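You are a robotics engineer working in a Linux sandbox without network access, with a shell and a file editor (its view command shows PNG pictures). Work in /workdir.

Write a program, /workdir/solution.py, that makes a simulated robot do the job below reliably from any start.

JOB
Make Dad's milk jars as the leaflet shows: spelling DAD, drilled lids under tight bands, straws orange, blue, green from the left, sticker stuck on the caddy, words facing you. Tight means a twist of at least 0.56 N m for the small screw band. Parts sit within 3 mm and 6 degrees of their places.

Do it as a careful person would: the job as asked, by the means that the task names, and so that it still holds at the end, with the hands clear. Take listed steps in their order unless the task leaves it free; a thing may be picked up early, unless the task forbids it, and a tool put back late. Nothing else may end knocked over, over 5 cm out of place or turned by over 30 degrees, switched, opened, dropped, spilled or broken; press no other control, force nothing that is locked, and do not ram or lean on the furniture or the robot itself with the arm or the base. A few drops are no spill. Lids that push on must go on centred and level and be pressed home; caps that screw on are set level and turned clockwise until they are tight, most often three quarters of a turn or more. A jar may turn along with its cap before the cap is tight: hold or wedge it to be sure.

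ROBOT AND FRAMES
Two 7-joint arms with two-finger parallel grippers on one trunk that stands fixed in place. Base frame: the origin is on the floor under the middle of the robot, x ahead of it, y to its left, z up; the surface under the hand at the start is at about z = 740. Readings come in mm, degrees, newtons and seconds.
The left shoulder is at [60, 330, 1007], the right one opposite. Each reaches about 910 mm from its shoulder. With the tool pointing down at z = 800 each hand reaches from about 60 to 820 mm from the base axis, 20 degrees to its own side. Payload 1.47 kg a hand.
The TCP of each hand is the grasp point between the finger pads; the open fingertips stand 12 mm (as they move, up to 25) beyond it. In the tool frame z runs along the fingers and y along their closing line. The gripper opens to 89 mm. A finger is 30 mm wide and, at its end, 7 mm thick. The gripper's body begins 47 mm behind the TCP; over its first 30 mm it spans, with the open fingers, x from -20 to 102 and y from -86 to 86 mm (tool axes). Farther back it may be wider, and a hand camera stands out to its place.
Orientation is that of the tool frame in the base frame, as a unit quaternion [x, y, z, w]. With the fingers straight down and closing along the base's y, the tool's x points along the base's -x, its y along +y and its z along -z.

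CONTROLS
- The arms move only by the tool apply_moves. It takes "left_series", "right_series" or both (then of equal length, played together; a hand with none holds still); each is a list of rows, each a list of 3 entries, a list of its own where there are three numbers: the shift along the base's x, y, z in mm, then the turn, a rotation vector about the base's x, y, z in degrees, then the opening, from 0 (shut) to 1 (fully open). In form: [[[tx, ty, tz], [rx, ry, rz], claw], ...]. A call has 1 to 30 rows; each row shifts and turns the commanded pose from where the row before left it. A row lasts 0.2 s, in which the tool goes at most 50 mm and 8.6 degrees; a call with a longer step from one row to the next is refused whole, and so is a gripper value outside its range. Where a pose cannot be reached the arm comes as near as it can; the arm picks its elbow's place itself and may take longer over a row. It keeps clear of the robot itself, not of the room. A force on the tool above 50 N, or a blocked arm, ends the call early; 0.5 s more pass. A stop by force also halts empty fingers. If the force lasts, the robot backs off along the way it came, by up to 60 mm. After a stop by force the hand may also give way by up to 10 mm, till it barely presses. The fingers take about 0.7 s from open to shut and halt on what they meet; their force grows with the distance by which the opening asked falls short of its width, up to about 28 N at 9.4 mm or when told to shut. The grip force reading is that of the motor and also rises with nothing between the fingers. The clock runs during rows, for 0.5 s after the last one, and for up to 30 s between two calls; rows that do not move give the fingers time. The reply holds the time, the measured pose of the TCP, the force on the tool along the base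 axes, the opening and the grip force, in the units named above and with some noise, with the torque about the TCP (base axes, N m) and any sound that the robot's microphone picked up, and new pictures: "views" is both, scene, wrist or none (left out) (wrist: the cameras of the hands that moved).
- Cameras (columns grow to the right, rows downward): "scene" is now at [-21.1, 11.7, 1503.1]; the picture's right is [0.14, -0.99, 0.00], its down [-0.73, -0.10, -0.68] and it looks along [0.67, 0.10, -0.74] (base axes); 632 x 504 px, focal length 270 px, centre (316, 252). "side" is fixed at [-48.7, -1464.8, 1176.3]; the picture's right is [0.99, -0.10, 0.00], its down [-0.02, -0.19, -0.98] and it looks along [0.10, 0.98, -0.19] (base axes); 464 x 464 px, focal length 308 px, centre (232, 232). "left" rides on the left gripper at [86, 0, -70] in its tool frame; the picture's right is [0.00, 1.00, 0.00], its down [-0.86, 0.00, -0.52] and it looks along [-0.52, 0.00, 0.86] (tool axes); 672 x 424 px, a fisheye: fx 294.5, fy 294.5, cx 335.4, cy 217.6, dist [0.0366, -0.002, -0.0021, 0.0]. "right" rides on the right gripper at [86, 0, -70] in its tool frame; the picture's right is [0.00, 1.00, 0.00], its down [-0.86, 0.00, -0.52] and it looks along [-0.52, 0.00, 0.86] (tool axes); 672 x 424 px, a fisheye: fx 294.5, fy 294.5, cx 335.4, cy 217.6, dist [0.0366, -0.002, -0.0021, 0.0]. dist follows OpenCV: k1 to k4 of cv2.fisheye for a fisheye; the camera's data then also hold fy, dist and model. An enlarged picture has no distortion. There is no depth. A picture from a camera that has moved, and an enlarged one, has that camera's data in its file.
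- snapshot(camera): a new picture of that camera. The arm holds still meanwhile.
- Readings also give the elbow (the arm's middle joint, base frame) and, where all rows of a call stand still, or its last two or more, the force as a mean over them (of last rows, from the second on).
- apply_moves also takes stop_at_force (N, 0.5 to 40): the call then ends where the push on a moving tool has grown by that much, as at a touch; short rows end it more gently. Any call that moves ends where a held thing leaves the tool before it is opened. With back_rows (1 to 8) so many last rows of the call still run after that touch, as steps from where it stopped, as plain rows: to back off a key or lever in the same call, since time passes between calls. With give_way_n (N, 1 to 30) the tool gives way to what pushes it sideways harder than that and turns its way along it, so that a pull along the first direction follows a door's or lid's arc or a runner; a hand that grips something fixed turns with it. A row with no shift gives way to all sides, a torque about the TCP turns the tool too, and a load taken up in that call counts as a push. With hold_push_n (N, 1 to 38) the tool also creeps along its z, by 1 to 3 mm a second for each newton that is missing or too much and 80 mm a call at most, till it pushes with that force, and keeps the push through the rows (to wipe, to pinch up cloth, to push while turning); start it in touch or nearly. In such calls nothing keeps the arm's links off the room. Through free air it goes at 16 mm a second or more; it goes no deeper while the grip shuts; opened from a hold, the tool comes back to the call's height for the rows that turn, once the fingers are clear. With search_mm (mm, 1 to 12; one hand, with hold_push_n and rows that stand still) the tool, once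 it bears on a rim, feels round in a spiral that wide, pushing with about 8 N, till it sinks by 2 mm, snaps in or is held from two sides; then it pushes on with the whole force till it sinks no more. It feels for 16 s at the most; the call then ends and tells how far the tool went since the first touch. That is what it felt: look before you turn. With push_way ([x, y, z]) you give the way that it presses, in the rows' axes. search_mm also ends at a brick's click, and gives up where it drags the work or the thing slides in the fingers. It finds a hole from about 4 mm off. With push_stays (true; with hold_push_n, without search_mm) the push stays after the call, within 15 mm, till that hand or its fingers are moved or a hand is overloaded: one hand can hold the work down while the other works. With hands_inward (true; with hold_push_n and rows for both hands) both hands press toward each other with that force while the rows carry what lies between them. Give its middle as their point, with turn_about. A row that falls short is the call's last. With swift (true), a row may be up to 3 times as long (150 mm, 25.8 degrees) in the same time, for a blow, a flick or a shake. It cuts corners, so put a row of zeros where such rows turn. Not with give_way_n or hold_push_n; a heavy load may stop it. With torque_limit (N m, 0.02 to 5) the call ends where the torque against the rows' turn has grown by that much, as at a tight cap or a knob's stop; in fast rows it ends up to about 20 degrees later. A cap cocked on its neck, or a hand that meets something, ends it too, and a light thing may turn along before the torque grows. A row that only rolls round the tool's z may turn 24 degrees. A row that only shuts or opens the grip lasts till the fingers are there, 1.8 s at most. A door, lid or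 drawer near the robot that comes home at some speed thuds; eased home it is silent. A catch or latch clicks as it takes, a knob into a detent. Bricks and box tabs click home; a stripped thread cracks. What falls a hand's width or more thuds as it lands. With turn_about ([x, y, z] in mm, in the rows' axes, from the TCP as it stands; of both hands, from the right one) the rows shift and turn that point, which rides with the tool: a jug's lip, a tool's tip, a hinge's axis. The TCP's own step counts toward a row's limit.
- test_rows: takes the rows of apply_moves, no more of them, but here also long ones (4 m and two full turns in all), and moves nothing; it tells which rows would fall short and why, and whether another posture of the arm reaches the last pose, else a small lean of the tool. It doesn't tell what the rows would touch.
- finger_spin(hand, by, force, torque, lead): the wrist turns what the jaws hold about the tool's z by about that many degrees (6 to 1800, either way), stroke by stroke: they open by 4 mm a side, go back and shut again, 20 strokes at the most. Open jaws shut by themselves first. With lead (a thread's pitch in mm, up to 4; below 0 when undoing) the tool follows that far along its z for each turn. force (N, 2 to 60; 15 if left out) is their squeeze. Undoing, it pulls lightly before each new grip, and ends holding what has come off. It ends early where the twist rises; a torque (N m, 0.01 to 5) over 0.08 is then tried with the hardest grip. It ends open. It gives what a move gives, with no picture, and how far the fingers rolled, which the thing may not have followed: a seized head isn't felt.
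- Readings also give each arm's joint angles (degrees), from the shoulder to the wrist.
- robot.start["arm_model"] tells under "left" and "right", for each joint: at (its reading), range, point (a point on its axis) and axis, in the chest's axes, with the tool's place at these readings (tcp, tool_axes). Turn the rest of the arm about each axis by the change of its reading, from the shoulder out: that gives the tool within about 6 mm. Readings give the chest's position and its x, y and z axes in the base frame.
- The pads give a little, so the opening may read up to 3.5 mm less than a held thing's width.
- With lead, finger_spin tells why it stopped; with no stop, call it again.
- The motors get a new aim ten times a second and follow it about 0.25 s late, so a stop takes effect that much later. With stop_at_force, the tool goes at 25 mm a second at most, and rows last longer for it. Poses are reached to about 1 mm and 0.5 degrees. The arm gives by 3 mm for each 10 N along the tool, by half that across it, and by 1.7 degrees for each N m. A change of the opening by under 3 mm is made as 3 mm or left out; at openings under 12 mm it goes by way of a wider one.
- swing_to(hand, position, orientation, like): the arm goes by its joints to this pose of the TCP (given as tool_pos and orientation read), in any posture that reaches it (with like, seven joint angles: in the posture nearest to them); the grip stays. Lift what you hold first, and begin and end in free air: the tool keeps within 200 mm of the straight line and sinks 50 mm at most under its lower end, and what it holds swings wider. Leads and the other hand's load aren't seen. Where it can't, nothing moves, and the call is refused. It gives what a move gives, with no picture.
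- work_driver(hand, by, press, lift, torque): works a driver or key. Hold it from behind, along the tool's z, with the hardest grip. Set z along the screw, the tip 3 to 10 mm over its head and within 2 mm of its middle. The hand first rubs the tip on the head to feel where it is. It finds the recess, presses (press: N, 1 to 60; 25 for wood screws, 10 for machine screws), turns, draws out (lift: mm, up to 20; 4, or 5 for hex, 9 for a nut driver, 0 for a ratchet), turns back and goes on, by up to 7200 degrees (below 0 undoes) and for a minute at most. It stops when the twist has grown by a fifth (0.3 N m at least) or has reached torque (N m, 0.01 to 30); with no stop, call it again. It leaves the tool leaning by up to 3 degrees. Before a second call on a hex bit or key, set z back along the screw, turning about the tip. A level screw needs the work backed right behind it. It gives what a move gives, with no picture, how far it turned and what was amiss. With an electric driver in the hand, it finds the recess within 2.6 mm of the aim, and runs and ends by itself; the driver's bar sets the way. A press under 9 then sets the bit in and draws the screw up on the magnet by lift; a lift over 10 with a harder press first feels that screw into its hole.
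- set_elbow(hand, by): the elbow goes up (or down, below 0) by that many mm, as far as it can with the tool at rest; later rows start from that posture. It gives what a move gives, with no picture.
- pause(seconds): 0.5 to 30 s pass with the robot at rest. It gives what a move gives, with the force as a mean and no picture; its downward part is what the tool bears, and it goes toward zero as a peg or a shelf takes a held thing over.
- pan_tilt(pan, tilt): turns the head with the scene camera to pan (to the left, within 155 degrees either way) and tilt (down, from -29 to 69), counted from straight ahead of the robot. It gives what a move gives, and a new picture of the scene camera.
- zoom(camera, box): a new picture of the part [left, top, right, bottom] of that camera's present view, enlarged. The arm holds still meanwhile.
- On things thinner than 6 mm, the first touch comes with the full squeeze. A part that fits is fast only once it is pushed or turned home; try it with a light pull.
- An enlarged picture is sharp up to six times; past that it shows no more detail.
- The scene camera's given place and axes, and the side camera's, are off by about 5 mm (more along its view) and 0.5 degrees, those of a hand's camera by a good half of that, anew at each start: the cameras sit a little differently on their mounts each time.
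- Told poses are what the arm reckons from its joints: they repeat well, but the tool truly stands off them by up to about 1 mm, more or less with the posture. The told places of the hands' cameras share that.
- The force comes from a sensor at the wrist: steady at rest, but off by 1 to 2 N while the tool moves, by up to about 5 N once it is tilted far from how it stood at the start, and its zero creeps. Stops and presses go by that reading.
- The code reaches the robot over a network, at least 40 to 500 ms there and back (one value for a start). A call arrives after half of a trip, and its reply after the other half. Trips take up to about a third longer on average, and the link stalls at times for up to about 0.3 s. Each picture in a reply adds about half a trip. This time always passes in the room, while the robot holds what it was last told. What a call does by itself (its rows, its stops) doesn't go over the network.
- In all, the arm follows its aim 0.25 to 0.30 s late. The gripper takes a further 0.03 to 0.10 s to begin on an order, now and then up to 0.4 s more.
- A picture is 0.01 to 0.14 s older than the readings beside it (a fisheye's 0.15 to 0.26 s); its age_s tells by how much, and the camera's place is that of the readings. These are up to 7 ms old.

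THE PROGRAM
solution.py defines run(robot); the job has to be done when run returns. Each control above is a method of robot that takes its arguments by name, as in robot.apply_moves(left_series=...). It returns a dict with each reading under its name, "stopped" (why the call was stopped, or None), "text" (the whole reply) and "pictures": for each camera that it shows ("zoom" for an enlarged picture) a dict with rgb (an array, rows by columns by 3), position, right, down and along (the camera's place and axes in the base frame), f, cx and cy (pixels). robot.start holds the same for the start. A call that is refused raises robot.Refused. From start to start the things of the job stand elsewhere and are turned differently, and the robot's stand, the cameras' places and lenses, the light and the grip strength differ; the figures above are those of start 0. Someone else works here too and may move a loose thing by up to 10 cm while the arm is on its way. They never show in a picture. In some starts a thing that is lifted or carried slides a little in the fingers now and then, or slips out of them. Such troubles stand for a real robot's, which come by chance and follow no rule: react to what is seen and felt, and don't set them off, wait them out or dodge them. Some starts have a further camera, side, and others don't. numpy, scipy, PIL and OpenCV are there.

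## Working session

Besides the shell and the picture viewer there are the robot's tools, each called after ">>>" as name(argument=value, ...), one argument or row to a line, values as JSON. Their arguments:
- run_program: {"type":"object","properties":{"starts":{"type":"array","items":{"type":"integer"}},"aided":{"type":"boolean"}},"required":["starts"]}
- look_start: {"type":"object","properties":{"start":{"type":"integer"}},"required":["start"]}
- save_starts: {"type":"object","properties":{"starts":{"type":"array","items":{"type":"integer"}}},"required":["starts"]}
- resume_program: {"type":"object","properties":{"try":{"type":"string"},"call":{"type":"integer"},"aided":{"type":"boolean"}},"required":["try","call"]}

Start 0 reads:
time: 0.0
left_tool_pos: [387.3, 253.1, 1085.0]
left_orientation: [0.0, 1.0, 0.0, -0.001]
left_contact_force: [0.0, 0.0, 0.0]
left_torque: [0.0, 0.0, 0.0]
left_finger_gap: 88.8
left_gripper_force: 0.0
left_joint angles: [34.5, -28.8, -15.9, 123.4, -7.6, 84.6, -158.8]
left_elbow: [-11.8, 397.0, 1287.9]
right_tool_pos: [399.1, -542.4, 1078.5]
right_orientation: [-0.001, 1.0, 0.001, 0.0]
right_contact_force: [0.0, 0.0, 0.0]
right_torque: [0.0, 0.0, 0.0]
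right_finger_gap: 88.8
right_gripper_force: 0.2
right_joint angles: [-55.3, -16.3, 19.8, 114.3, 5.6, 81.1, 142.8]
right_elbow: [54.9, -291.1, 1302.0]
chest position: [0.2, 0.0, 1007.0]
chest axes: [[1.0, 0.0, 0.0], [0.0, 1.0, 0.0], [0.0, 0.0, 1.0]]
head pan, tilt: [8.2, 47.4]
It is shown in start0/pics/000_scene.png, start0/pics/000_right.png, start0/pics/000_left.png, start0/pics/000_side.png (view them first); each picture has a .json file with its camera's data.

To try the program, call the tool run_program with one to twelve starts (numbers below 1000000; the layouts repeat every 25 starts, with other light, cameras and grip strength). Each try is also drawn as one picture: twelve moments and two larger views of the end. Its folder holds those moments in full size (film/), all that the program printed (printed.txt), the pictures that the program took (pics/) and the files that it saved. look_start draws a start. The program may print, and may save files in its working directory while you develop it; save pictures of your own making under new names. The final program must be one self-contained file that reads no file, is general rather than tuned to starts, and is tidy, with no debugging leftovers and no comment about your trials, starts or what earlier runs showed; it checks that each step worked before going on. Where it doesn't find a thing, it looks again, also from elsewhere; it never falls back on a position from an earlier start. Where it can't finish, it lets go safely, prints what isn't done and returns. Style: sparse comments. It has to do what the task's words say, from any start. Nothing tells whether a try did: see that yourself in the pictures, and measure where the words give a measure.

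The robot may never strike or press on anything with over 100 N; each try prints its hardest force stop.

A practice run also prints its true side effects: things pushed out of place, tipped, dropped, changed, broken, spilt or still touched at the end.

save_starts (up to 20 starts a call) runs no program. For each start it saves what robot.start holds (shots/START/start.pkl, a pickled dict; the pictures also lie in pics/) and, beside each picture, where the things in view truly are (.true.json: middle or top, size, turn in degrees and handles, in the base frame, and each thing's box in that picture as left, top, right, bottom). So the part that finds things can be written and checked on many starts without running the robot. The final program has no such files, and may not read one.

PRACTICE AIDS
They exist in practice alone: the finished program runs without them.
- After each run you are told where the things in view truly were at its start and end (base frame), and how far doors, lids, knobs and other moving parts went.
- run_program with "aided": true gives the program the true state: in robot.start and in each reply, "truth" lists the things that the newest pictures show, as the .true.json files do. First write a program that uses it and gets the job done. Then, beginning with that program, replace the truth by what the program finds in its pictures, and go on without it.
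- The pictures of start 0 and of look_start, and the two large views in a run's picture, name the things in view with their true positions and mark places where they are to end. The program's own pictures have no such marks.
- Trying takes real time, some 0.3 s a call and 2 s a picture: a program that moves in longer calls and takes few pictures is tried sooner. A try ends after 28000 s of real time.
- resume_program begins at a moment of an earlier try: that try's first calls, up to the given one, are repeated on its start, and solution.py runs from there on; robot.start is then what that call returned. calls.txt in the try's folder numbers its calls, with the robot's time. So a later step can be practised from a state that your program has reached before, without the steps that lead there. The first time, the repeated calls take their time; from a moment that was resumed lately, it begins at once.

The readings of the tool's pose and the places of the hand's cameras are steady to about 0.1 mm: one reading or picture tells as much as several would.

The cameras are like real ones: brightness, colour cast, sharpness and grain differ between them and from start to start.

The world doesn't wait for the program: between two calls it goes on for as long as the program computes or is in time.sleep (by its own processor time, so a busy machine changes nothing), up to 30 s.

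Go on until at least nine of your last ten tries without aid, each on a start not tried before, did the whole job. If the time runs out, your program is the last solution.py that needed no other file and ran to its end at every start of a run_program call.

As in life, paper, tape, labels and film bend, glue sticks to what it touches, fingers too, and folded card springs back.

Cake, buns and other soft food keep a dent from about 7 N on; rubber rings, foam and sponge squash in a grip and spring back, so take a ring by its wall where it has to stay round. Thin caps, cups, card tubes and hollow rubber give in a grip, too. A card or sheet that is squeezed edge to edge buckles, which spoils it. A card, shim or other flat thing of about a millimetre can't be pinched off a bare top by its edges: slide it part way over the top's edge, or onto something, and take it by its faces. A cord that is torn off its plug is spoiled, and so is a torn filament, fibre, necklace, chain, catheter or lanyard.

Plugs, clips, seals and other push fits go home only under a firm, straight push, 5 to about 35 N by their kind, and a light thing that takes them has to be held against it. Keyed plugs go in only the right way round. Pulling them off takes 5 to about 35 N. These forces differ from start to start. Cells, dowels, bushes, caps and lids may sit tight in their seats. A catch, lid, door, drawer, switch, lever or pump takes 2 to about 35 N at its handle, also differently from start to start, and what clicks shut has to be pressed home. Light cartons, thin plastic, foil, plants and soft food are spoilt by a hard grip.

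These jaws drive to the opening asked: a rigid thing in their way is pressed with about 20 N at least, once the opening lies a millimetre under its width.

```bash
cd /workdir; ls -laR . | head -60; cat start0/pics/*.json | head -150; nproc; free -g; python3 -c "import sys,numpy,scipy,cv2,PIL;print(sys.version,numpy.__version__,scipy.__version__,cv2.__version__,PIL.__version__)"
```

```text
.:
total 16
drwxr-xr-x  4 agent agent 4096 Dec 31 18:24 .
drwxr-xr-x 22 root  root  4096 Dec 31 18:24 ..
drwxr-xr-x  2 agent agent 4096 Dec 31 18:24 pics
drwxr-xr-x  3 agent agent 4096 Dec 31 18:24 start0

./pics:
total 8
drwxr-xr-x 2 agent agent 4096 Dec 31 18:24 .
drwxr-xr-x 4 agent agent 4096 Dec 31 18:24 ..

./start0:
total 12
drwxr-xr-x 3 agent agent 4096 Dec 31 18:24 .
drwxr-xr-x 4 agent agent 4096 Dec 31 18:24 ..
drwxr-xr-x 2 agent agent 4096 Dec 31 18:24 pics

./start0/pics:
total 1532
drwxr-xr-x 2 agent agent   4096 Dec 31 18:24 .
drwxr-xr-x 3 agent agent   4096 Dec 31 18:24 ..
-rw-r--r-- 1 agent agent    267 Jan  1  1970 000_left.json
-rw-r--r-- 1 agent agent 331164 Jan  1  1970 000_left.png
-rw-r--r-- 1 agent agent    266 Jan  1  1970 000_right.json
-rw-r--r-- 1 agent agent 371283 Jan  1  1970 000_right.png
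-rw-r--r-- 1 agent agent    195 Jan  1  1970 000_scene.json
-rw-r--r-- 1 agent agent 500885 Jan  1  1970 000_scene.png
-rw-r--r-- 1 agent agent    197 Jan  1  1970 000_side.json
-rw-r--r-- 1 agent agent 332532 Jan  1  1970 000_side.png
{"position": [300.7, 254.2, 1155.1], "right": [-0.0025, 1.0, -0.0001], "down": [0.8562, 0.0021, 0.5166], "along": [0.5166, 0.0012, -0.8562], "f": 294.5, "cx": 335.4, "cy": 217.6, "fy": 294.5, "dist": [0.0366, -0.002, -0.0021, 0.0], "model": "fisheye", "age_s": 0.178}{"position": [313.1, -541.6, 1147.5], "right": [-0.0024, 1.0, 0.0005], "down": [0.8554, 0.0017, 0.5179], "along": [0.5179, 0.0016, -0.8554], "f": 294.5, "cx": 335.4, "cy": 217.6, "fy": 294.5, "dist": [0.0366, -0.002, -0.0021, 0.0], "model": "fisheye", "age_s": 0.19}{"position": [-21.1, 11.7, 1503.1], "right": [0.1423, -0.9898, 0.0], "down": [-0.7283, -0.1047, -0.6772], "along": [0.6703, 0.0964, -0.7358], "f": 270.2, "cx": 316.0, "cy": 252.0, "age_s": 0.048}{"position": [-48.7, -1464.8, 1176.3], "right": [0.995, -0.1003, 0.0], "down": [-0.0194, -0.1922, -0.9812], "along": [0.0984, 0.9762, -0.1932], "f": 308.3, "cx": 232.0, "cy": 232.0, "age_s": 0.074}2
               total        used        free      shared  buff/cache   available
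Mem:               3           0           3           0           0           3
Swap:              0           0           0
3.13.15 (main, Aug  5 2026, 12:25:43) [GCC 15.3.0] 2.3.5 1.16.1 4.12.0 12.3.0
```

View /workdir/start0/pics/000_scene.png

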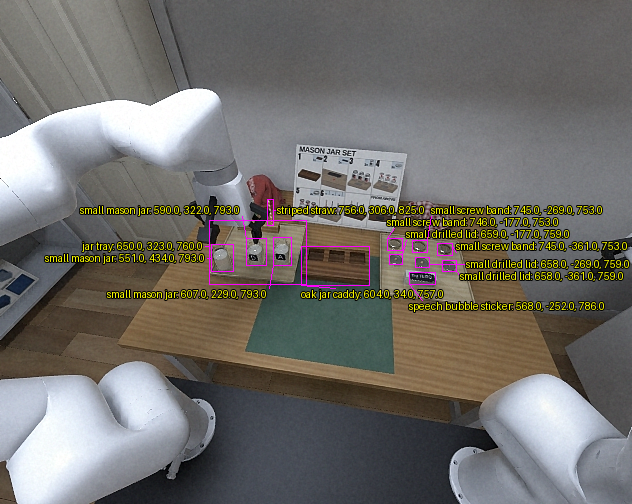

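View /workdir/start0/pics/000_right.png

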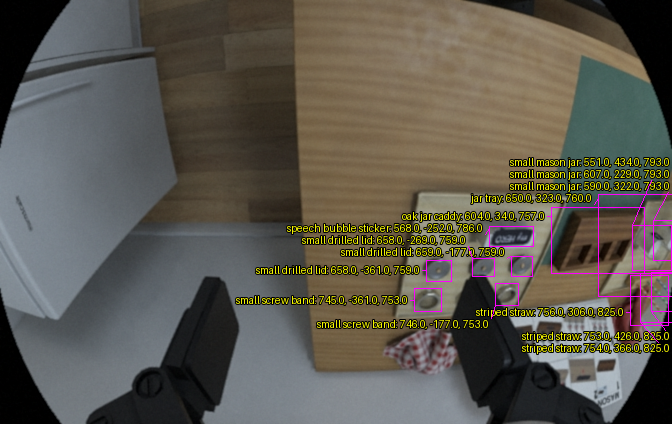

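View /workdir/start0/pics/000_left.png

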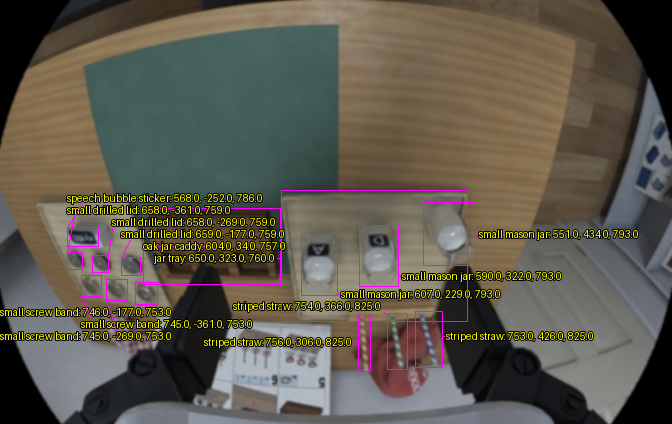

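View /workdir/start0/pics/000_side.png

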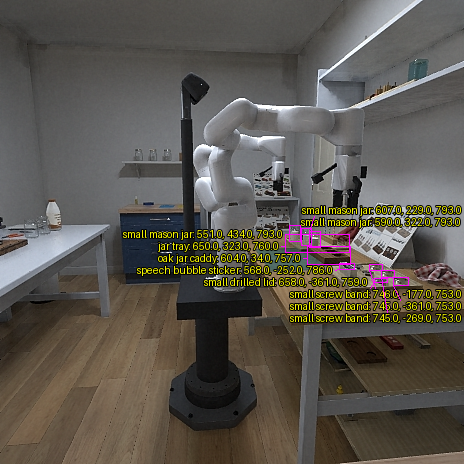

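>>> save_starts(
  starts=[0,1,2,3,4,5,6,7,8,9,10,11,12,13,14,15,16,17,18,19],
)

```text
shots/0: start.pkl, pics/000_scene.true.json, pics/000_right.true.json, pics/000_left.true.json, pics/000_side.true.json
shots/1: start.pkl, pics/000_scene.true.json, pics/000_right.true.json, pics/000_left.true.json, pics/000_side.true.json
shots/2: start.pkl, pics/000_scene.true.json, pics/000_right.true.json, pics/000_left.true.json, pics/000_side.true.json
shots/3: start.pkl, pics/000_scene.true.json, pics/000_right.true.json, pics/000_left.true.json, pics/000_side.true.json
shots/4: start.pkl, pics/000_scene.true.json, pics/000_right.true.json, pics/000_left.true.json, pics/000_side.true.json
shots/5: start.pkl, pics/000_scene.true.json, pics/000_right.true.json, pics/000_left.true.json, pics/000_side.true.json
shots/6: start.pkl, pics/000_scene.true.json, pics/000_right.true.json, pics/000_left.true.json, pics/000_side.true.json
shots/7: start.pkl, pics/000_scene.true.json, pics/000_right.true.json, pics/000_left.true.json, pics/000_side.true.json
shots/8: start.pkl, pics/000_scene.true.json, pics/000_right.true.json, pics/000_left.true.json, pics/000_side.true.json
shots/9: start.pkl, pics/000_scene.true.json, pics/000_right.true.json, pics/000_left.true.json, pics/000_side.true.json
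shots/10: start.pkl, pics/000_scene.true.json, pics/000_right.true.json, pics/000_left.true.json, pics/000_side.true.json
shots/11: start.pkl, pics/000_scene.true.json, pics/000_right.true.json, pics/000_left.true.json, pics/000_side.true.json
shots/12: start.pkl, pics/000_scene.true.json, pics/000_right.true.json, pics/000_left.true.json, pics/000_side.true.json
shots/13: start.pkl, pics/000_scene.true.json, pics/000_right.true.json, pics/000_left.true.json, pics/000_side.true.json
shots/14: start.pkl, pics/000_scene.true.json, pics/000_right.true.json, pics/000_left.true.json, pics/000_side.true.json
shots/15: start.pkl, pics/000_scene.true.json, pics/000_right.true.json, pics/000_left.true.json, pics/000_side.true.json
shots/16: start.pkl, pics/000_scene.true.json, pics/000_right.true.json, pics/000_left.true.json, pics/000_side.true.json
shots/17: start.pkl, pics/000_scene.true.json, pics/000_right.true.json, pics/000_left.true.json, pics/000_side.true.json
shots/18: start.pkl, pics/000_scene.true.json, pics/000_right.true.json, pics/000_left.true.json, pics/000_side.true.json
shots/19: start.pkl, pics/000_scene.true.json, pics/000_right.true.json, pics/000_left.true.json, pics/000_side.true.json
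```

>>> save_starts(
  starts=[20,21,22,23,24],
)

```text
shots/20: start.pkl, pics/000_scene.true.json, pics/000_right.true.json, pics/000_left.true.json, pics/000_side.true.json
shots/21: start.pkl, pics/000_scene.true.json, pics/000_right.true.json, pics/000_left.true.json, pics/000_side.true.json
shots/22: start.pkl, pics/000_scene.true.json, pics/000_right.true.json, pics/000_left.true.json, pics/000_side.true.json
shots/23: start.pkl, pics/000_scene.true.json, pics/000_right.true.json, pics/000_left.true.json, pics/000_side.true.json
shots/24: start.pkl, pics/000_scene.true.json, pics/000_right.true.json, pics/000_left.true.json, pics/000_side.true.json
```

```bash
cd /workdir; ls shots/0 shots/0/pics; python3 -c "
import json,pickle
d=json.load(open('shots/0/pics/000_scene.true.json'))
print(type(d))
for t in (d if isinstance(d,list) else d.items()): print(t)
s=pickle.load(open('shots/0/start.pkl','rb'))
for k,v in s.items():
    if k=='pictures': print(k,{a:{b:(c if b!='rgb' else c.shape) for b,c in p.items()} for a,p in v.items()})
    else: print(k,repr(v))
"
```

```text
shots/0:
pics
start.pkl

shots/0/pics:
000_left.json
000_left.png
000_left.true.json
000_right.json
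000_right.png
000_right.true.json
000_scene.json
000_scene.png
000_scene.true.json
000_side.json
000_side.png
000_side.true.json
<class 'dict'>
('time_s', 0.0)
('things', [{'name': 'oak jar caddy', 'centre': [604.0, 34.0, 757.0], 'size': [230.0, 132.0, 34.0], 'yaw': -88.0, 'tilt': 0, 'foot_top_z': [740.0, 774.0], 'box': [301, 246, 369, 285]}, {'name': 'small mason jar', 'centre': [590.0, 322.0, 793.0], 'size': [54.0, 54.0, 95.0], 'yaw': -89.0, 'tilt': 0, 'foot_top_z': [746.0, 841.0], 'box': [246, 238, 266, 265]}, {'name': 'small drilled lid', 'centre': [659.0, -177.0, 759.0], 'size': [47.0, 47.0, 3.0], 'yaw': -90.0, 'tilt': 0, 'foot_top_z': [758.0, 761.0], 'box': [389, 254, 402, 264]}, {'name': 'striped straw', 'centre': [756.0, 306.0, 825.0], 'size': [7.0, 7.0, 150.0], 'yaw': -89.0, 'tilt': 0, 'foot_top_z': [750.0, 900.0], 'box': [267, 199, 273, 225]}, {'name': 'small mason jar', 'centre': [607.0, 229.0, 793.0], 'size': [54.0, 54.0, 95.0], 'yaw': -89.0, 'tilt': 0, 'foot_top_z': [746.0, 841.0], 'box': [273, 237, 291, 265]}, {'name': 'small drilled lid', 'centre': [658.0, -269.0, 759.0], 'size': [47.0, 47.0, 3.0], 'yaw': -90.0, 'tilt': 0, 'foot_top_z': [758.0, 761.0], 'box': [415, 257, 429, 267]}, {'name': 'striped straw', 'centre': [753.0, 426.0, 825.0], 'size': [7.0, 7.0, 150.0], 'yaw': -89.0, 'tilt': 0, 'foot_top_z': [750.0, 900.0]}, {'name': 'small mason jar', 'centre': [551.0, 434.0, 793.0], 'size': [54.0, 54.0, 95.0], 'yaw': 120.0, 'tilt': 0, 'foot_top_z': [746.0, 841.0], 'box': [211, 244, 233, 271]}, {'name': 'small drilled lid', 'centre': [658.0, -361.0, 759.0], 'size': [47.0, 47.0, 3.0], 'yaw': -90.0, 'tilt': 0, 'foot_top_z': [758.0, 761.0], 'box': [442, 260, 456, 271]}, {'name': 'striped straw', 'centre': [754.0, 366.0, 825.0], 'size': [7.0, 7.0, 150.0], 'yaw':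 -89.0, 'tilt': 0, 'foot_top_z': [750.0, 900.0]}, {'name': 'speech bubble sticker', 'centre': [568.0, -252.0, 786.0], 'size': [84.0, 38.0, 0.0], 'yaw': -90.0, 'tilt': 0, 'foot_top_z': [786.0, 787.0], 'box': [409, 272, 435, 284]}, {'name': 'small screw band', 'centre': [746.0, -177.0, 753.0], 'size': [51.0, 51.0, 14.0], 'yaw': -90.0, 'tilt': 0, 'foot_top_z': [746.0, 760.0], 'box': [387, 238, 402, 250]}, {'name': 'small screw band', 'centre': [745.0, -361.0, 753.0], 'size': [51.0, 51.0, 14.0], 'yaw': -90.0, 'tilt': 0, 'foot_top_z': [746.0, 760.0], 'box': [437, 243, 452, 255]}, {'name': 'small screw band', 'centre': [745.0, -269.0, 753.0], 'size': [51.0, 51.0, 14.0], 'yaw': -90.0, 'tilt': 0, 'foot_top_z': [746.0, 760.0], 'box': [412, 240, 427, 252]}, {'name': 'jar tray', 'centre': [650.0, 323.0, 760.0], 'size': [300.0, 290.0, 40.0], 'yaw': -89.0, 'tilt': 0, 'foot_top_z': [740.0, 780.0], 'box': [209, 220, 306, 284]}])
stopped None
text 'time: 0.0\nleft_tool_pos: [387.3, 253.1, 1085.0]\nleft_orientation: [0.0, 1.0, 0.0, -0.001]\nleft_contact_force: [0.0, 0.0, 0.0]\nleft_torque: [0.0, 0.0, 0.0]\nleft_finger_gap: 88.8\nleft_gripper_force: 0.0\nleft_joint angles: [34.5, -28.8, -15.9, 123.4, -7.6, 84.6, -158.8]\nleft_elbow: [-11.8, 397.0, 1287.9]\nright_tool_pos: [399.1, -542.4, 1078.5]\nright_orientation: [-0.001, 1.0, 0.001, 0.0]\nright_contact_force: [0.0, 0.0, 0.0]\nright_torque: [0.0, 0.0, 0.0]\nright_finger_gap: 88.8\nright_gripper_force: 0.2\nright_joint angles: [-55.3, -16.3, 19.8, 114.3, 5.6, 81.1, 142.8]\nright_elbow: [54.9, -291.1, 1302.0]\nchest position: [0.2, 0.0, 1007.0]\nchest axes: [[1.0, 0.0, 0.0], [0.0, 1.0, 0.0], [0.0, 0.0, 1.0]]\nhead pan, tilt: [8.2, 47.4]'
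time 0.0
left_tool_pos [387.3, 253.1, 1085.0]
left_orientation [0.0, 1.0, 0.0, -0.001]
left_contact_force [0.0, 0.0, 0.0]
left_torque [0.0, 0.0, 0.0]
left_finger_gap 88.8
left_gripper_force 0.0
left_joint angles [34.5, -28.8, -15.9, 123.4, -7.6, 84.6, -158.8]
left_elbow [-11.8, 397.0, 1287.9]
right_tool_pos [399.1, -542.4, 1078.5]
right_orientation [-0.001, 1.0, 0.001, 0.0]
right_contact_force [0.0, 0.0, 0.0]
right_torque [0.0, 0.0, 0.0]
right_finger_gap 88.8
right_gripper_force 0.2
right_joint angles [-55.3, -16.3, 19.8, 114.3, 5.6, 81.1, 142.8]
right_elbow [54.9, -291.1, 1302.0]
chest position [0.2, 0.0, 1007.0]
chest axes [[1.0, 0.0, 0.0], [0.0, 1.0, 0.0], [0.0, 0.0, 1.0]]
head pan, tilt [8.2, 47.4]
pictures {'scene': {'position': array([ -21.1,   11.7, 1503.1]), 'right': array([ 0.1423, -0.9898,  0.    ]), 'down': array([-0.7283, -0.1047, -0.6772]), 'along': array([ 0.6703,  0.0964, -0.7358]), 'f': 270.2, 'cx': 316.0, 'cy': 252.0, 'age_s': 0.048, 'rgb': (504, 632, 3)}, 'right': {'position': array([ 313.1, -541.6, 1147.5]), 'right': array([-2.4e-03,  1.0e+00,  5.0e-04]), 'down': array([0.8554, 0.0017, 0.5179]), 'along': array([ 0.5179,  0.0016, -0.8554]), 'f': 294.5, 'cx': 335.4, 'cy': 217.6, 'fy': 294.5, 'dist': array([ 0.0366, -0.002 , -0.0021,  0.    ]), 'model': 'fisheye', 'age_s': 0.19, 'rgb': (424, 672, 3)}, 'left': {'position': array([ 300.7,  254.2, 1155.1]), 'right': array([-2.5e-03,  1.0e+00, -1.0e-04]), 'down': array([0.8562, 0.0021, 0.5166]), 'along': array([ 0.5166,  0.0012, -0.8562]), 'f': 294.5, 'cx': 335.4, 'cy': 217.6, 'fy': 294.5, 'dist': array([ 0.0366, -0.002 , -0.0021,  0.    ]), 'model': 'fisheye', 'age_s': 0.178, 'rgb': (424, 672, 3)}, 'side': {'position': array([  -48.7, -1464.8,  1176.3]), 'right': array([ 0.995 , -0.1003,  0.    ]), 'down': array([-0.0194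, -0.1922, -0.9812]), 'along': array([ 0.0984,  0.9762, -0.1932]), 'f': 308.3, 'cx': 232.0, 'cy': 232.0, 'age_s': 0.074, 'rgb': (464, 464, 3)}}
arm_model {'left': {'at': [34.46, -28.77, -15.92, 123.36, -7.6, 84.61, -158.82], 'range': [[-175.0, 175.0], [-116.0, 118.0], [-175.0, 175.0], [-3.0, 181.0], [-175.0, 175.0], [-95.0, 178.0], [-175.0, 175.0]], 'point': [[60.0, 330.0, 0.0], [60.0, 330.0, 0.0], [-56.3, 409.8, 256.8], [-11.6, 396.6, 281.1], [316.9, 280.6, 324.9], [316.9, 280.6, 324.9], [387.6, 253.2, 227.8]], 'axis': [[0.0, 0.0, -1.0], [0.5658, 0.8245, 0.0], [0.3969, -0.2723, -0.8766], [0.3458, 0.929, -0.132], [-0.9284, 0.3591, 0.0955], [0.3608, 0.9327, -0.0004], [0.0016, -0.0002, 1.0]], 'slides': [False, False, False, False, False, False, False], 'tcp': [387.4, 253.2, 78.0], 'tool_axes': [[-1.0, -0.0007, 0.0016], [-0.0007, 1.0, 0.0002], [-0.0016, 0.0002, -1.0]]}, 'right': {'at': [-55.35, -16.32, 19.8, 114.34, 5.57, 81.13, 142.8], 'range': [[-175.0, 175.0], [-116.0, 118.0], [-175.0, 175.0], [-3.0, 181.0], [-175.0, 175.0], [-95.0, 178.0], [-175.0, 175.0]], 'point': [[60.0, -330.0, 0.0], [60.0, -330.0, 0.0], [13.2, -262.3, 281.2], [54.8, -291.2, 295.1], [338.5, -496.7, 318.3], [338.5, -496.7, 318.3], [399.1, -542.6, 221.2]], 'axis': [[0.0, 0.0, 1.0], [0.8226, 0.5686, 0.0], [-0.1598, 0.2311, 0.9597], [0.5891, 0.8024, -0.0952], [0.7875, -0.5966, -0.1547], [0.6039, 0.7971, 0.0007], [-0.0001, 0.0009, -1.0]], 'slides': [False, False, False, False, False, False, False], 'tcp': [399.1, -542.4, 71.4], 'tool_axes': [[-1.0, -0.0009, 0.0001], [-0.0009, 1.0, 0.0009], [-0.0001, 0.0009, -1.0]]}}
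```

```bash
cd /workdir; cat > truth.py <<'E'
import json,glob,pickle
def things(s):
    out=[]
    for f in sorted(glob.glob(f'/workdir/shots/{s}/pics/*.true.json')):
        for t in json.load(open(f))['things']:
            if not any(t['name']==o['name'] and t['centre']==o['centre'] for o in out): out.append(t)
    return sorted(out,key=lambda t:(t['name'],t['centre'][1]))
if __name__=='__main__':
  for s in range(25):
    st=pickle.load(open(f'shots/{s}/start.pkl','rb'))
    print('==',s,st['left_tool_pos'],st['right_tool_pos'],st['head pan, tilt'],st['chest position'],list(st['pictures']),st['pictures']['scene']['f'],st['pictures']['left']['f'])
    last=None
    for t in things(s):
        if t['name']!=last: print('\n  ' if last else '  ',t['name'],t['size'],t['foot_top_z'],end=': ')
        last=t['name']
        print([int(x) for x in t['centre'][:2]],int(t['yaw']),end=' ')
    print()
E
python3 truth.py
```

```text
== 0 [387.3, 253.1, 1085.0] [399.1, -542.4, 1078.5] [8.2, 47.4] [0.2, 0.0, 1007.0] ['scene', 'right', 'left', 'side'] 270.2 294.5
   jar tray [300.0, 290.0, 40.0] [740.0, 780.0]: [650, 323] -89 
   oak jar caddy [230.0, 132.0, 34.0] [740.0, 774.0]: [604, 34] -88 
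   small drilled lid [47.0, 47.0, 3.0] [758.0, 761.0]: [658, -361] -90 [658, -269] -90 [659, -177] -90 
   small mason jar [54.0, 54.0, 95.0] [746.0, 841.0]: [607, 229] -89 [590, 322] -89 [551, 434] 120 
   small screw band [51.0, 51.0, 14.0] [746.0, 760.0]: [745, -361] -90 [745, -269] -90 [746, -177] -90 
   speech bubble sticker [84.0, 38.0, 0.0] [786.0, 787.0]: [568, -252] -90 
   striped straw [7.0, 7.0, 150.0] [750.0, 900.0]: [756, 306] -89 [754, 366] -89 [753, 426] -89 
== 1 [470.5, 310.0, 1043.0] [388.8, -558.3, 1070.8] [3.8, 35.8] [0.0, 0.1, 1007.2] ['scene', 'right', 'left', 'side'] 242.3 294.5
   jar tray [300.0, 290.0, 40.0] [740.0, 780.0]: [644, 296] -91 
   oak jar caddy [230.0, 132.0, 34.0] [740.0, 774.0]: [609, -6] 13 
   small drilled lid [47.0, 47.0, 3.0] [758.0, 761.0]: [660, -369] -90 [660, -277] -90 [660, -185] -90 
   small mason jar [54.0, 54.0, 95.0] [746.0, 841.0]: [598, 204] -91 [584, 297] -91 [550, 382] 22 
   small screw band [51.0, 51.0, 14.0] [746.0, 760.0]: [747, -369] -90 [747, -277] -90 [747, -185] -90 
   speech bubble sticker [84.0, 38.0, 0.0] [786.0, 787.0]: [570, -260] -90 
   striped straw [7.0, 7.0, 150.0] [750.0, 900.0]: [749, 274] -91 [750, 334] -91 [751, 394] -91 
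== 2 [359.3, 292.2, 1098.5] [450.6, -108.4, 1055.9] [3.2, 49.6] [0.1, -0.2, 1006.9] ['scene', 'right', 'left', 'side'] 279.0 294.5
   lid tray [300.0, 290.0, 46.0] [740.0, 786.0]: [643, -267] -91 
   oak jar caddy [230.0, 132.0, 34.0] [740.0, 774.0]: [538, 27] -147 
   small drilled lid [47.0, 47.0, 3.0] [758.0, 761.0]: [646, -356] -91 [648, -264] -91 [650, -172] -91 
   small mason jar [54.0, 54.0, 95.0] [746.0, 841.0]: [607, 234] -87 [587, 326] -87 [607, 412] -85 
   small screw band [51.0, 51.0, 14.0] [746.0, 760.0]: [733, -358] -91 [735, -266] -91 [737, -174] -91 
   speech bubble sticker [84.0, 38.0, 0.0] [786.0, 787.0]: [558, -246] -91 
   striped straw [7.0, 7.0, 150.0] [750.0, 900.0]: [753, 315] -87 [750, 375] -87 [746, 435] -87 
== 3 [401.6, 229.5, 1071.8] [453.9, -90.5, 998.9] [0.9, 50.1] [0.2, 0.0, 1007.1] ['scene', 'right', 'left', 'side'] 237.3 294.5
   jar tray [300.0, 290.0, 40.0] [740.0, 780.0]: [652, 323] -88 
   lid tray [300.0, 290.0, 46.0] [740.0, 786.0]: [655, -280] -90 
   oak jar caddy [230.0, 132.0, 34.0] [740.0, 774.0]: [576, 13] 32 
   small drilled lid [47.0, 47.0, 3.0] [758.0, 761.0]: [660, -369] -90 [660, -277] -90 [660, -185] -90 
   small mason jar [54.0, 54.0, 95.0] [746.0, 841.0]: [609, 228] -88 [591, 321] -88 [599, 414] -88 
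   small screw band [51.0, 51.0, 14.0] [746.0, 760.0]: [747, -369] -90 [747, -277] -90 [747, -185] -90 
   speech bubble sticker [84.0, 38.0, 0.0] [786.0, 787.0]: [570, -260] -90 
   striped straw [7.0, 7.0, 150.0] [750.0, 900.0]: [757, 306] -88 [755, 366] -88 [753, 426] -88 
== 4 [388.0, 252.4, 1098.8] [511.3, -83.7, 1038.2] [5.3, 47.8] [-0.2, 0.1, 1007.1] ['scene', 'right', 'left', 'side'] 328.1 294.5
   lid tray [300.0, 290.0, 46.0] [740.0, 786.0]: [655, -280] -90 
   oak jar caddy [230.0, 132.0, 34.0] [740.0, 774.0]: [674, 55] -11 
   small drilled lid [47.0, 47.0, 3.0] [758.0, 761.0]: [660, -369] -90 [660, -277] -90 [660, -185] -90 
   small mason jar [54.0, 54.0, 95.0] [746.0, 841.0]: [612, 224] -90 [597, 317] -90 [563, 406] -134 
   small screw band [51.0, 51.0, 14.0] [746.0, 760.0]: [747, -369] -90 [747, -277] -90 [747, -185] -90 
   speech bubble sticker [84.0, 38.0, 0.0] [786.0, 787.0]: [570, -260] -90 
   striped straw [7.0, 7.0, 150.0] [750.0, 900.0]: [762, 298] -90 [761, 358] -90 [761, 418] -90 
== 5 [417.2, 199.9, 1026.0] [481.4, -628.0, 1010.7] [4.5, 47.0] [0.0, -0.0, 1007.1] ['scene', 'right', 'left', 'side'] 298.2 294.5
   jar tray [300.0, 290.0, 40.0] [740.0, 780.0]: [648, 286] -92 
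   oak jar caddy [230.0, 132.0, 34.0] [740.0, 774.0]: [620, -1] 14 
   small drilled lid [47.0, 47.0, 3.0] [758.0, 761.0]: [637, -376] -94 [644, -285] -94 [651, -193] -94 
   small mason jar [54.0, 54.0, 95.0] [746.0, 841.0]: [600, 194] -92 [588, 287] -92 [587, 395] 86 
   small screw band [51.0, 51.0, 14.0] [746.0, 760.0]: [724, -383] -94 [731, -291] -94 [737, -199] -94 
   speech bubble sticker [84.0, 38.0, 0.0] [786.0, 787.0]: [555, -262] -94 
   striped straw [7.0, 7.0, 150.0] [750.0, 900.0]: [753, 263] -92 [754, 323] -92 [756, 383] -92 
== 6 [400.0, 232.2, 1097.6] [417.7, -199.1, 1078.9] [-4.3, 47.2] [-0.0, -0.1, 1006.9] ['scene', 'right', 'left', 'side'] 294.3 294.5
   jar tray [300.0, 290.0, 40.0] [740.0, 780.0]: [655, 220] -90 
   lid tray [300.0, 290.0, 46.0] [740.0, 786.0]: [648, -383] -92 
   oak jar caddy [230.0, 132.0, 34.0] [740.0, 774.0]: [609, -78] -85 
   small drilled lid [47.0, 47.0, 3.0] [758.0, 761.0]: [650, -472] -92 [653, -380] -92 [656, -289] -92 
   small mason jar [54.0, 54.0, 95.0] [746.0, 841.0]: [610, 127] -90 [595, 220] -90 [577, 322] 111 
   small screw band [51.0, 51.0, 14.0] [746.0, 760.0]: [737, -475] -92 [740, -383] -92 [743, -291] -92 
   speech bubble sticker [84.0, 38.0, 0.0] [786.0, 787.0]: [563, -361] -92 
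   striped straw [7.0, 7.0, 150.0] [750.0, 900.0]: [760, 200] -90 [760, 260] -90 [760, 320] -90 
== 7 [392.8, 244.8, 1084.7] [393.5, -551.7, 1090.9] [-1.8, 53.2] [-0.0, 0.0, 1007.0] ['scene', 'right', 'left', 'side'] 278.3 294.5
   jar tray [300.0, 290.0, 40.0] [740.0, 780.0]: [651, 307] -92 
   oak jar caddy [230.0, 132.0, 34.0] [740.0, 774.0]: [528, 10] 29 
   small drilled lid [47.0, 47.0, 3.0] [758.0, 761.0]: [660, -369] -90 [660, -277] -90 [660, -185] -90 
   small mason jar [54.0, 54.0, 95.0] [746.0, 841.0]: [602, 216] -92 [591, 309] -92 [547, 407] 123 
   small screw band [51.0, 51.0, 14.0] [746.0, 760.0]: [747, -369] -90 [747, -277] -90 [747, -185] -90 
   speech bubble sticker [84.0, 38.0, 0.0] [786.0, 787.0]: [570, -260] -90 
   striped straw [7.0, 7.0, 150.0] [750.0, 900.0]: [755, 283] -92 [757, 342] -92 [760, 402] -92 
== 8 [358.4, 292.2, 1098.1] [457.7, -70.0, 1020.9] [3.0, 48.0] [-0.1, -0.0, 1006.9] ['scene', 'right', 'left', 'side'] 253.5 294.5
   lid tray [300.0, 290.0, 46.0] [740.0, 786.0]: [651, -283] -92 
   oak jar caddy [230.0, 132.0, 34.0] [740.0, 774.0]: [614, 29] 169 
   small drilled lid [47.0, 47.0, 3.0] [758.0, 761.0]: [654, -372] -92 [656, -280] -92 [659, -188] -92 
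   small mason jar [54.0, 54.0, 95.0] [746.0, 841.0]: [605, 219] -86 [584, 311] -86 [588, 405] -86 
   small screw band [51.0, 51.0, 14.0] [746.0, 760.0]: [741, -375] -92 [743, -283] -92 [746, -191] -92 
   speech bubble sticker [84.0, 38.0, 0.0] [786.0, 787.0]: [566, -262] -92 
   striped straw [7.0, 7.0, 150.0] [750.0, 900.0]: [750, 302] -86 [746, 362] -86 [742, 422] -86 
== 9 [303.2, 648.5, 1065.2] [387.8, -51.1, 1078.4] [5.8, 51.6] [0.3, -0.0, 1007.0] ['scene', 'right', 'left', 'side'] 302.4 294.5
   oak jar caddy [230.0, 132.0, 34.0] [740.0, 774.0]: [603, 11] -6 
   small drilled lid [47.0, 47.0, 3.0] [758.0, 761.0]: [654, -377] -90 [654, -285] -90 [653, -193] -90 
   small mason jar [54.0, 54.0, 95.0] [746.0, 841.0]: [603, 236] -92 [591, 330] -92 [592, 445] 9 
   small screw band [51.0, 51.0, 14.0] [746.0, 760.0]: [741, -377] -90 [741, -285] -90 [740, -193] -90 
   speech bubble sticker [84.0, 38.0, 0.0] [786.0, 787.0]: [563, -270] -90 
   striped straw [7.0, 7.0, 150.0] [750.0, 900.0]: [755, 304] -92 [757, 364] -92 [760, 424] -92 
== 10 [415.9, 334.6, 1059.4] [459.2, -57.0, 991.8] [5.4, 48.5] [0.0, -0.1, 1006.9] ['scene', 'right', 'left', 'side'] 278.4 294.5
   jar tray [300.0, 290.0, 40.0] [740.0, 780.0]: [652, 360] -91 
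   lid tray [300.0, 290.0, 46.0] [740.0, 786.0]: [655, -230] -90 
   oak jar caddy [230.0, 132.0, 34.0] [740.0, 774.0]: [579, 67] 25 
   small drilled lid [47.0, 47.0, 3.0] [758.0, 761.0]: [660, -319] -90 [660, -227] -90 [660, -135] -90 
   small mason jar [54.0, 54.0, 95.0] [746.0, 841.0]: [604, 268] -91 [592, 362] -91 [584, 454] 79 
   small screw band [51.0, 51.0, 14.0] [746.0, 760.0]: [747, -319] -90 [747, -227] -90 [747, -135] -90 
   speech bubble sticker [84.0, 38.0, 0.0] [786.0, 787.0]: [570, -210] -90 
   striped straw [7.0, 7.0, 150.0] [750.0, 900.0]: [756, 338] -91 [758, 398] -91 [759, 458] -91 
== 11 [428.0, 318.9, 1027.4] [388.4, -47.9, 1049.5] [4.9, 49.8] [0.0, 0.0, 1006.8] ['scene', 'right', 'left', 'side'] 283.1 294.5
   jar tray [300.0, 290.0, 40.0] [740.0, 780.0]: [655, 320] -90 
   oak jar caddy [230.0, 132.0, 34.0] [740.0, 774.0]: [559, 34] -169 
   small drilled lid [47.0, 47.0, 3.0] [758.0, 761.0]: [661, -363] -90 [662, -271] -90 [662, -179] -90 
   small mason jar [54.0, 54.0, 95.0] [746.0, 841.0]: [610, 227] -90 [595, 320] -90 [572, 497] -1 
   small screw band [51.0, 51.0, 14.0] [746.0, 760.0]: [748, -363] -90 [749, -271] -90 [749, -179] -90 
   speech bubble sticker [84.0, 38.0, 0.0] [786.0, 787.0]: [571, -254] -90 
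   striped straw [7.0, 7.0, 150.0] [750.0, 900.0]: [760, 300] -90 [760, 360] -90 [760, 420] -90 
== 12 [418.6, 197.5, 1072.6] [441.9, -138.4, 1048.1] [0.0, 49.9] [0.0, -0.1, 1007.0] ['scene', 'right', 'left', 'side'] 315.5 294.5
   jar tray [300.0, 290.0, 40.0] [740.0, 780.0]: [655, 220] -90 
   lid tray [300.0, 290.0, 46.0] [740.0, 786.0]: [650, -385] -89 
   oak jar caddy [230.0, 132.0, 34.0] [740.0, 774.0]: [633, -71] -138 
   small drilled lid [47.0, 47.0, 3.0] [758.0, 761.0]: [657, -474] -89 [655, -382] -89 [653, -290] -89 
   small mason jar [54.0, 54.0, 95.0] [746.0, 841.0]: [610, 127] -90 [595, 220] -90 [569, 292] 3 
   small screw band [51.0, 51.0, 14.0] [746.0, 760.0]: [744, -472] -89 [742, -380] -89 [740, -288] -89 
   speech bubble sticker [84.0, 38.0, 0.0] [786.0, 787.0]: [565, -368] -89 
   striped straw [7.0, 7.0, 150.0] [750.0, 900.0]: [760, 200] -90 [760, 260] -90 [760, 320] -90 
== 13 [378.9, 265.5, 1098.6] [435.6, -156.5, 1064.3] [2.4, 44.4] [0.1, 0.0, 1006.9] ['scene', 'right', 'left', 'side'] 326.3 294.5
   lid tray [300.0, 290.0, 46.0] [740.0, 786.0]: [649, -292] -89 
   oak jar caddy [230.0, 132.0, 34.0] [740.0, 774.0]: [670, 10] 178 
   small drilled lid [47.0, 47.0, 3.0] [758.0, 761.0]: [655, -381] -89 [654, -289] -89 [653, -197] -89 
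   small mason jar [54.0, 54.0, 95.0] [746.0, 841.0]: [588, 208] -95 [581, 302] -95 [556, 415] 5 
   small screw band [51.0, 51.0, 14.0] [746.0, 760.0]: [742, -380] -89 [741, -288] -89 [740, -196] -89 
   speech bubble sticker [84.0, 38.0, 0.0] [786.0, 787.0]: [564, -274] -89 
   striped straw [7.0, 7.0, 150.0] [750.0, 900.0]: [744, 268] -95 [749, 328] -95 [754, 387] -95 
== 14 [464.8, 310.9, 1013.9] [489.5, -616.5, 997.5] [3.9, 42.4] [0.0, -0.0, 1007.2] ['scene', 'right', 'left', 'side'] 325.8 294.5
   jar tray [300.0, 290.0, 40.0] [740.0, 780.0]: [642, 317] -95 
   lid tray [300.0, 290.0, 46.0] [740.0, 786.0]: [655, -280] -90 
   oak jar caddy [230.0, 132.0, 34.0] [740.0, 774.0]: [606, 5] -93 
   small drilled lid [47.0, 47.0, 3.0] [758.0, 761.0]: [660, -369] -90 [660, -277] -90 [660, -185] -90 
   small mason jar [54.0, 54.0, 95.0] [746.0, 841.0]: [590, 228] -95 [583, 322] -95 [550, 432] -40 
   small screw band [51.0, 51.0, 14.0] [746.0, 760.0]: [747, -369] -90 [747, -277] -90 [747, -185] -90 
   speech bubble sticker [84.0, 38.0, 0.0] [786.0, 787.0]: [570, -261] -90 
   striped straw [7.0, 7.0, 150.0] [750.0, 900.0]: [746, 288] -95 [750, 348] -95 [755, 408] -95 
== 15 [483.9, 247.0, 998.4] [386.1, -66.1, 1098.0] [3.3, 48.5] [0.0, 0.1, 1007.3] ['scene', 'right', 'left', 'side'] 257.6 294.5
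   jar tray [300.0, 290.0, 40.0] [740.0, 780.0]: [649, 313] -89 
   oak jar caddy [230.0, 132.0, 34.0] [740.0, 774.0]: [600, 5] 6 
   small drilled lid [47.0, 47.0, 3.0] [758.0, 761.0]: [643, -372] -92 [645, -280] -92 [648, -188] -92 
   small mason jar [54.0, 54.0, 95.0] [746.0, 841.0]: [606, 220] -89 [589, 312] -89 [556, 396] 145 
   small screw band [51.0, 51.0, 14.0] [746.0, 760.0]: [730, -374] -92 [732, -282] -92 [735, -191] -92 
   speech bubble sticker [84.0, 38.0, 0.0] [786.0, 787.0]: [555, -260] -92 
   striped straw [7.0, 7.0, 150.0] [750.0, 900.0]: [754, 296] -89 [753, 356] -89 [752, 416] -89 
== 16 [478.3, 300.4, 1018.4] [440.2, -143.1, 1058.0] [6.6, 51.2] [-0.0, 0.1, 1007.0] ['scene', 'right', 'left', 'side'] 303.1 294.5
   jar tray [300.0, 290.0, 40.0] [740.0, 780.0]: [655, 320] -90 
   lid tray [300.0, 290.0, 46.0] [740.0, 786.0]: [655, -280] -90 
   oak jar caddy [230.0, 132.0, 34.0] [740.0, 774.0]: [635, 38] -7 
   small drilled lid [47.0, 47.0, 3.0] [758.0, 761.0]: [660, -369] -90 [660, -277] -90 [660, -185] -90 
   small mason jar [54.0, 54.0, 95.0] [746.0, 841.0]: [610, 227] -90 [595, 320] -90 [548, 404] 137 
   small screw band [51.0, 51.0, 14.0] [746.0, 760.0]: [747, -369] -90 [747, -277] -90 [747, -185] -90 
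   speech bubble sticker [84.0, 38.0, 0.0] [786.0, 787.0]: [570, -260] -90 
   striped straw [7.0, 7.0, 150.0] [750.0, 900.0]: [760, 300] -90 [760, 360] -90 [760, 420] -90 
== 17 [387.5, 253.1, 1098.9] [459.6, -51.9, 999.9] [7.1, 48.0] [0.0, 0.0, 1007.0] ['scene', 'right', 'left', 'side'] 254.1 294.5
   lid tray [300.0, 290.0, 46.0] [740.0, 786.0]: [655, -280] -90 
   oak jar caddy [230.0, 132.0, 34.0] [740.0, 774.0]: [617, 49] 178 
   small drilled lid [47.0, 47.0, 3.0] [758.0, 761.0]: [660, -369] -90 [660, -277] -90 [660, -185] -90 
   small mason jar [54.0, 54.0, 95.0] [746.0, 841.0]: [607, 227] -84 [583, 318] -84 [545, 418] 103 
   small screw band [51.0, 51.0, 14.0] [746.0, 760.0]: [747, -369] -90 [747, -277] -90 [747, -185] -90 
   speech bubble sticker [84.0, 38.0, 0.0] [786.0, 787.0]: [570, -260] -90 
   striped straw [7.0, 7.0, 150.0] [750.0, 900.0]: [749, 316] -84 [742, 375] -84 [736, 435] -84 
== 18 [388.0, 252.4, 1089.3] [509.8, -80.9, 1041.9] [-3.1, 40.3] [-0.0, -0.0, 1006.9] ['scene', 'right', 'left', 'side'] 307.9 294.5
   jar tray [300.0, 290.0, 40.0] [740.0, 780.0]: [648, 310] -89 
   lid tray [300.0, 290.0, 46.0] [740.0, 786.0]: [655, -280] -90 
   oak jar caddy [230.0, 132.0, 34.0] [740.0, 774.0]: [545, 3] 88 
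   small drilled lid [47.0, 47.0, 3.0] [758.0, 761.0]: [660, -369] -90 [660, -277] -90 [660, -185] -90 
   small mason jar [54.0, 54.0, 95.0] [746.0, 841.0]: [604, 216] -89 [588, 309] -89 [597, 402] -89 
   small screw band [51.0, 51.0, 14.0] [746.0, 760.0]: [747, -369] -90 [747, -277] -90 [747, -185] -90 
   speech bubble sticker [84.0, 38.0, 0.0] [786.0, 787.0]: [570, -260] -90 
   striped straw [7.0, 7.0, 150.0] [750.0, 900.0]: [753, 291] -89 [752, 351] -89 [752, 411] -89 
== 19 [485.5, 249.3, 996.7] [450.4, -668.0, 1042.4] [-3.3, 47.7] [-0.1, -0.1, 1007.0] ['scene', 'right', 'left', 'side'] 273.0 294.5
   jar tray [300.0, 290.0, 40.0] [740.0, 780.0]: [655, 215] -89 
   oak jar caddy [230.0, 132.0, 34.0] [740.0, 774.0]: [603, -77] -95 
   small drilled lid [47.0, 47.0, 3.0] [758.0, 761.0]: [652, -462] -92 [655, -370] -92 [659, -278] -92 
   small mason jar [54.0, 54.0, 95.0] [746.0, 841.0]: [610, 122] -89 [594, 215] -89 [603, 308] -89 
   small screw band [51.0, 51.0, 14.0] [746.0, 760.0]: [739, -465] -92 [742, -373] -92 [746, -281] -92 
   speech bubble sticker [84.0, 38.0, 0.0] [786.0, 787.0]: [565, -351] -92 
   striped straw [7.0, 7.0, 150.0] [750.0, 900.0]: [760, 196] -89 [759, 256] -89 [758, 316] -89 
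== 20 [422.1, 365.2, 1098.7] [388.1, -52.7, 1074.7] [4.3, 50.0] [-0.2, -0.2, 1007.0] ['scene', 'right', 'left', 'side'] 301.7 294.5
   jar tray [300.0, 290.0, 40.0] [740.0, 780.0]: [641, 348] -92 
   lid tray [300.0, 290.0, 46.0] [740.0, 786.0]: [655, -230] -90 
   oak jar caddy [230.0, 132.0, 34.0] [740.0, 774.0]: [549, 56] 24 
   small drilled lid [47.0, 47.0, 3.0] [758.0, 761.0]: [660, -319] -90 [660, -227] -90 [660, -135] -90 
   small mason jar [54.0, 54.0, 95.0] [746.0, 841.0]: [594, 256] -92 [581, 349] -92 [594, 442] -92 
   small screw band [51.0, 51.0, 14.0] [746.0, 760.0]: [747, -319] -90 [747, -227] -90 [747, -135] -90 
   speech bubble sticker [84.0, 38.0, 0.0] [786.0, 787.0]: [570, -210] -90 
   striped straw [7.0, 7.0, 150.0] [750.0, 900.0]: [746, 325] -92 [747, 385] -92 [749, 445] -92 
== 21 [388.3, 252.4, 1098.1] [387.4, -56.2, 1086.8] [0.1, 50.6] [0.1, 0.0, 1007.1] ['scene', 'right', 'left', 'side'] 248.5 294.5
   oak jar caddy [230.0, 132.0, 34.0] [740.0, 774.0]: [535, 43] -169 
   small drilled lid [47.0, 47.0, 3.0] [758.0, 761.0]: [660, -369] -90 [660, -277] -90 [660, -185] -90 
   small mason jar [54.0, 54.0, 95.0] [746.0, 841.0]: [599, 221] -89 [582, 314] -89 [589, 407] -89 
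   small screw band [51.0, 51.0, 14.0] [746.0, 760.0]: [747, -369] -90 [747, -277] -90 [747, -185] -90 
   speech bubble sticker [84.0, 38.0, 0.0] [786.0, 787.0]: [570, -261] -90 
   striped straw [7.0, 7.0, 150.0] [750.0, 900.0]: [747, 298] -89 [746, 358] -89 [744, 418] -89 
== 22 [462.9, 293.6, 995.9] [453.7, -92.9, 1021.9] [10.3, 45.4] [0.0, 0.0, 1007.0] ['scene', 'right', 'left', 'side'] 313.1 294.5
   jar tray [300.0, 290.0, 40.0] [740.0, 780.0]: [655, 320] -90 
   lid tray [300.0, 290.0, 46.0] [740.0, 786.0]: [655, -280] -90 
   oak jar caddy [230.0, 132.0, 34.0] [740.0, 774.0]: [658, 38] 162 
   small drilled lid [47.0, 47.0, 3.0] [758.0, 761.0]: [660, -369] -90 [660, -277] -90 [660, -185] -90 
   small mason jar [54.0, 54.0, 95.0] [746.0, 841.0]: [610, 227] -90 [595, 320] -90 [586, 432] -124 
   small screw band [51.0, 51.0, 14.0] [746.0, 760.0]: [747, -369] -90 [747, -277] -90 [747, -185] -90 
   speech bubble sticker [84.0, 38.0, 0.0] [786.0, 787.0]: [570, -260] -90 
   striped straw [7.0, 7.0, 150.0] [750.0, 900.0]: [760, 300] -90 [760, 360] -90 [760, 420] -90 
== 23 [377.7, 266.9, 1091.4] [498.7, -102.6, 1048.4] [2.1, 48.7] [-0.1, -0.1, 1006.8] ['scene', 'right', 'left', 'side'] 259.7 294.5
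   lid tray [300.0, 290.0, 46.0] [740.0, 786.0]: [647, -292] -90 
   oak jar caddy [230.0, 132.0, 34.0] [740.0, 774.0]: [585, 19] -112 
   small drilled lid [47.0, 47.0, 3.0] [758.0, 761.0]: [652, -381] -90 [652, -289] -90 [653, -197] -90 
   small mason jar [54.0, 54.0, 95.0] [746.0, 841.0]: [610, 227] -90 [595, 320] -90 [605, 413] -90 
   small screw band [51.0, 51.0, 14.0] [746.0, 760.0]: [739, -381] -90 [739, -289] -90 [740, -197] -90 
   speech bubble sticker [84.0, 38.0, 0.0] [786.0, 787.0]: [562, -272] -90 
   striped straw [7.0, 7.0, 150.0] [750.0, 900.0]: [760, 300] -90 [760, 360] -90 [760, 420] -90 
== 24 [406.8, 220.7, 1098.0] [458.8, -59.5, 997.7] [2.5, 42.3] [-0.1, -0.1, 1007.0] ['scene', 'right', 'left', 'side'] 317.8 294.5
   lid tray [300.0, 290.0, 46.0] [740.0, 786.0]: [639, -279] -96 
   oak jar caddy [230.0, 132.0, 34.0] [740.0, 774.0]: [649, 14] 175 
   small drilled lid [47.0, 47.0, 3.0] [758.0, 761.0]: [635, -368] -96 [644, -276] -96 [654, -185] -96 
   small mason jar [54.0, 54.0, 95.0] [746.0, 841.0]: [601, 234] -91 [588, 327] -91 [548, 441] -62 
   small screw band [51.0, 51.0, 14.0] [746.0, 760.0]: [721, -377] -96 [731, -285] -96 [740, -194] -96 
   speech bubble sticker [84.0, 38.0, 0.0] [786.0, 787.0]: [556, -251] -96 
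   striped straw [7.0, 7.0, 150.0] [750.0, 900.0]: [753, 304] -91 [754, 364] -91 [756, 424] -91 
```

```bash
cd /workdir; python3 -c "
import cv2,numpy as np
for k,r in enumerate([range(0,9),range(9,18),range(16,25)]):
    ims=[cv2.imread(f'shots/{s}/pics/000_scene.png') for s in r]
    ims=[cv2.putText(cv2.resize(i,(632,504)),str(s),(10,30),0,1,(0,255,255),2) for i,s in zip(ims,r)]
    cv2.imwrite(f'pics/m{k}.png',np.vstack([np.hstack(ims[i*3:i*3+3]) for i in range(3)]))
"
```

```text
(no output)
```

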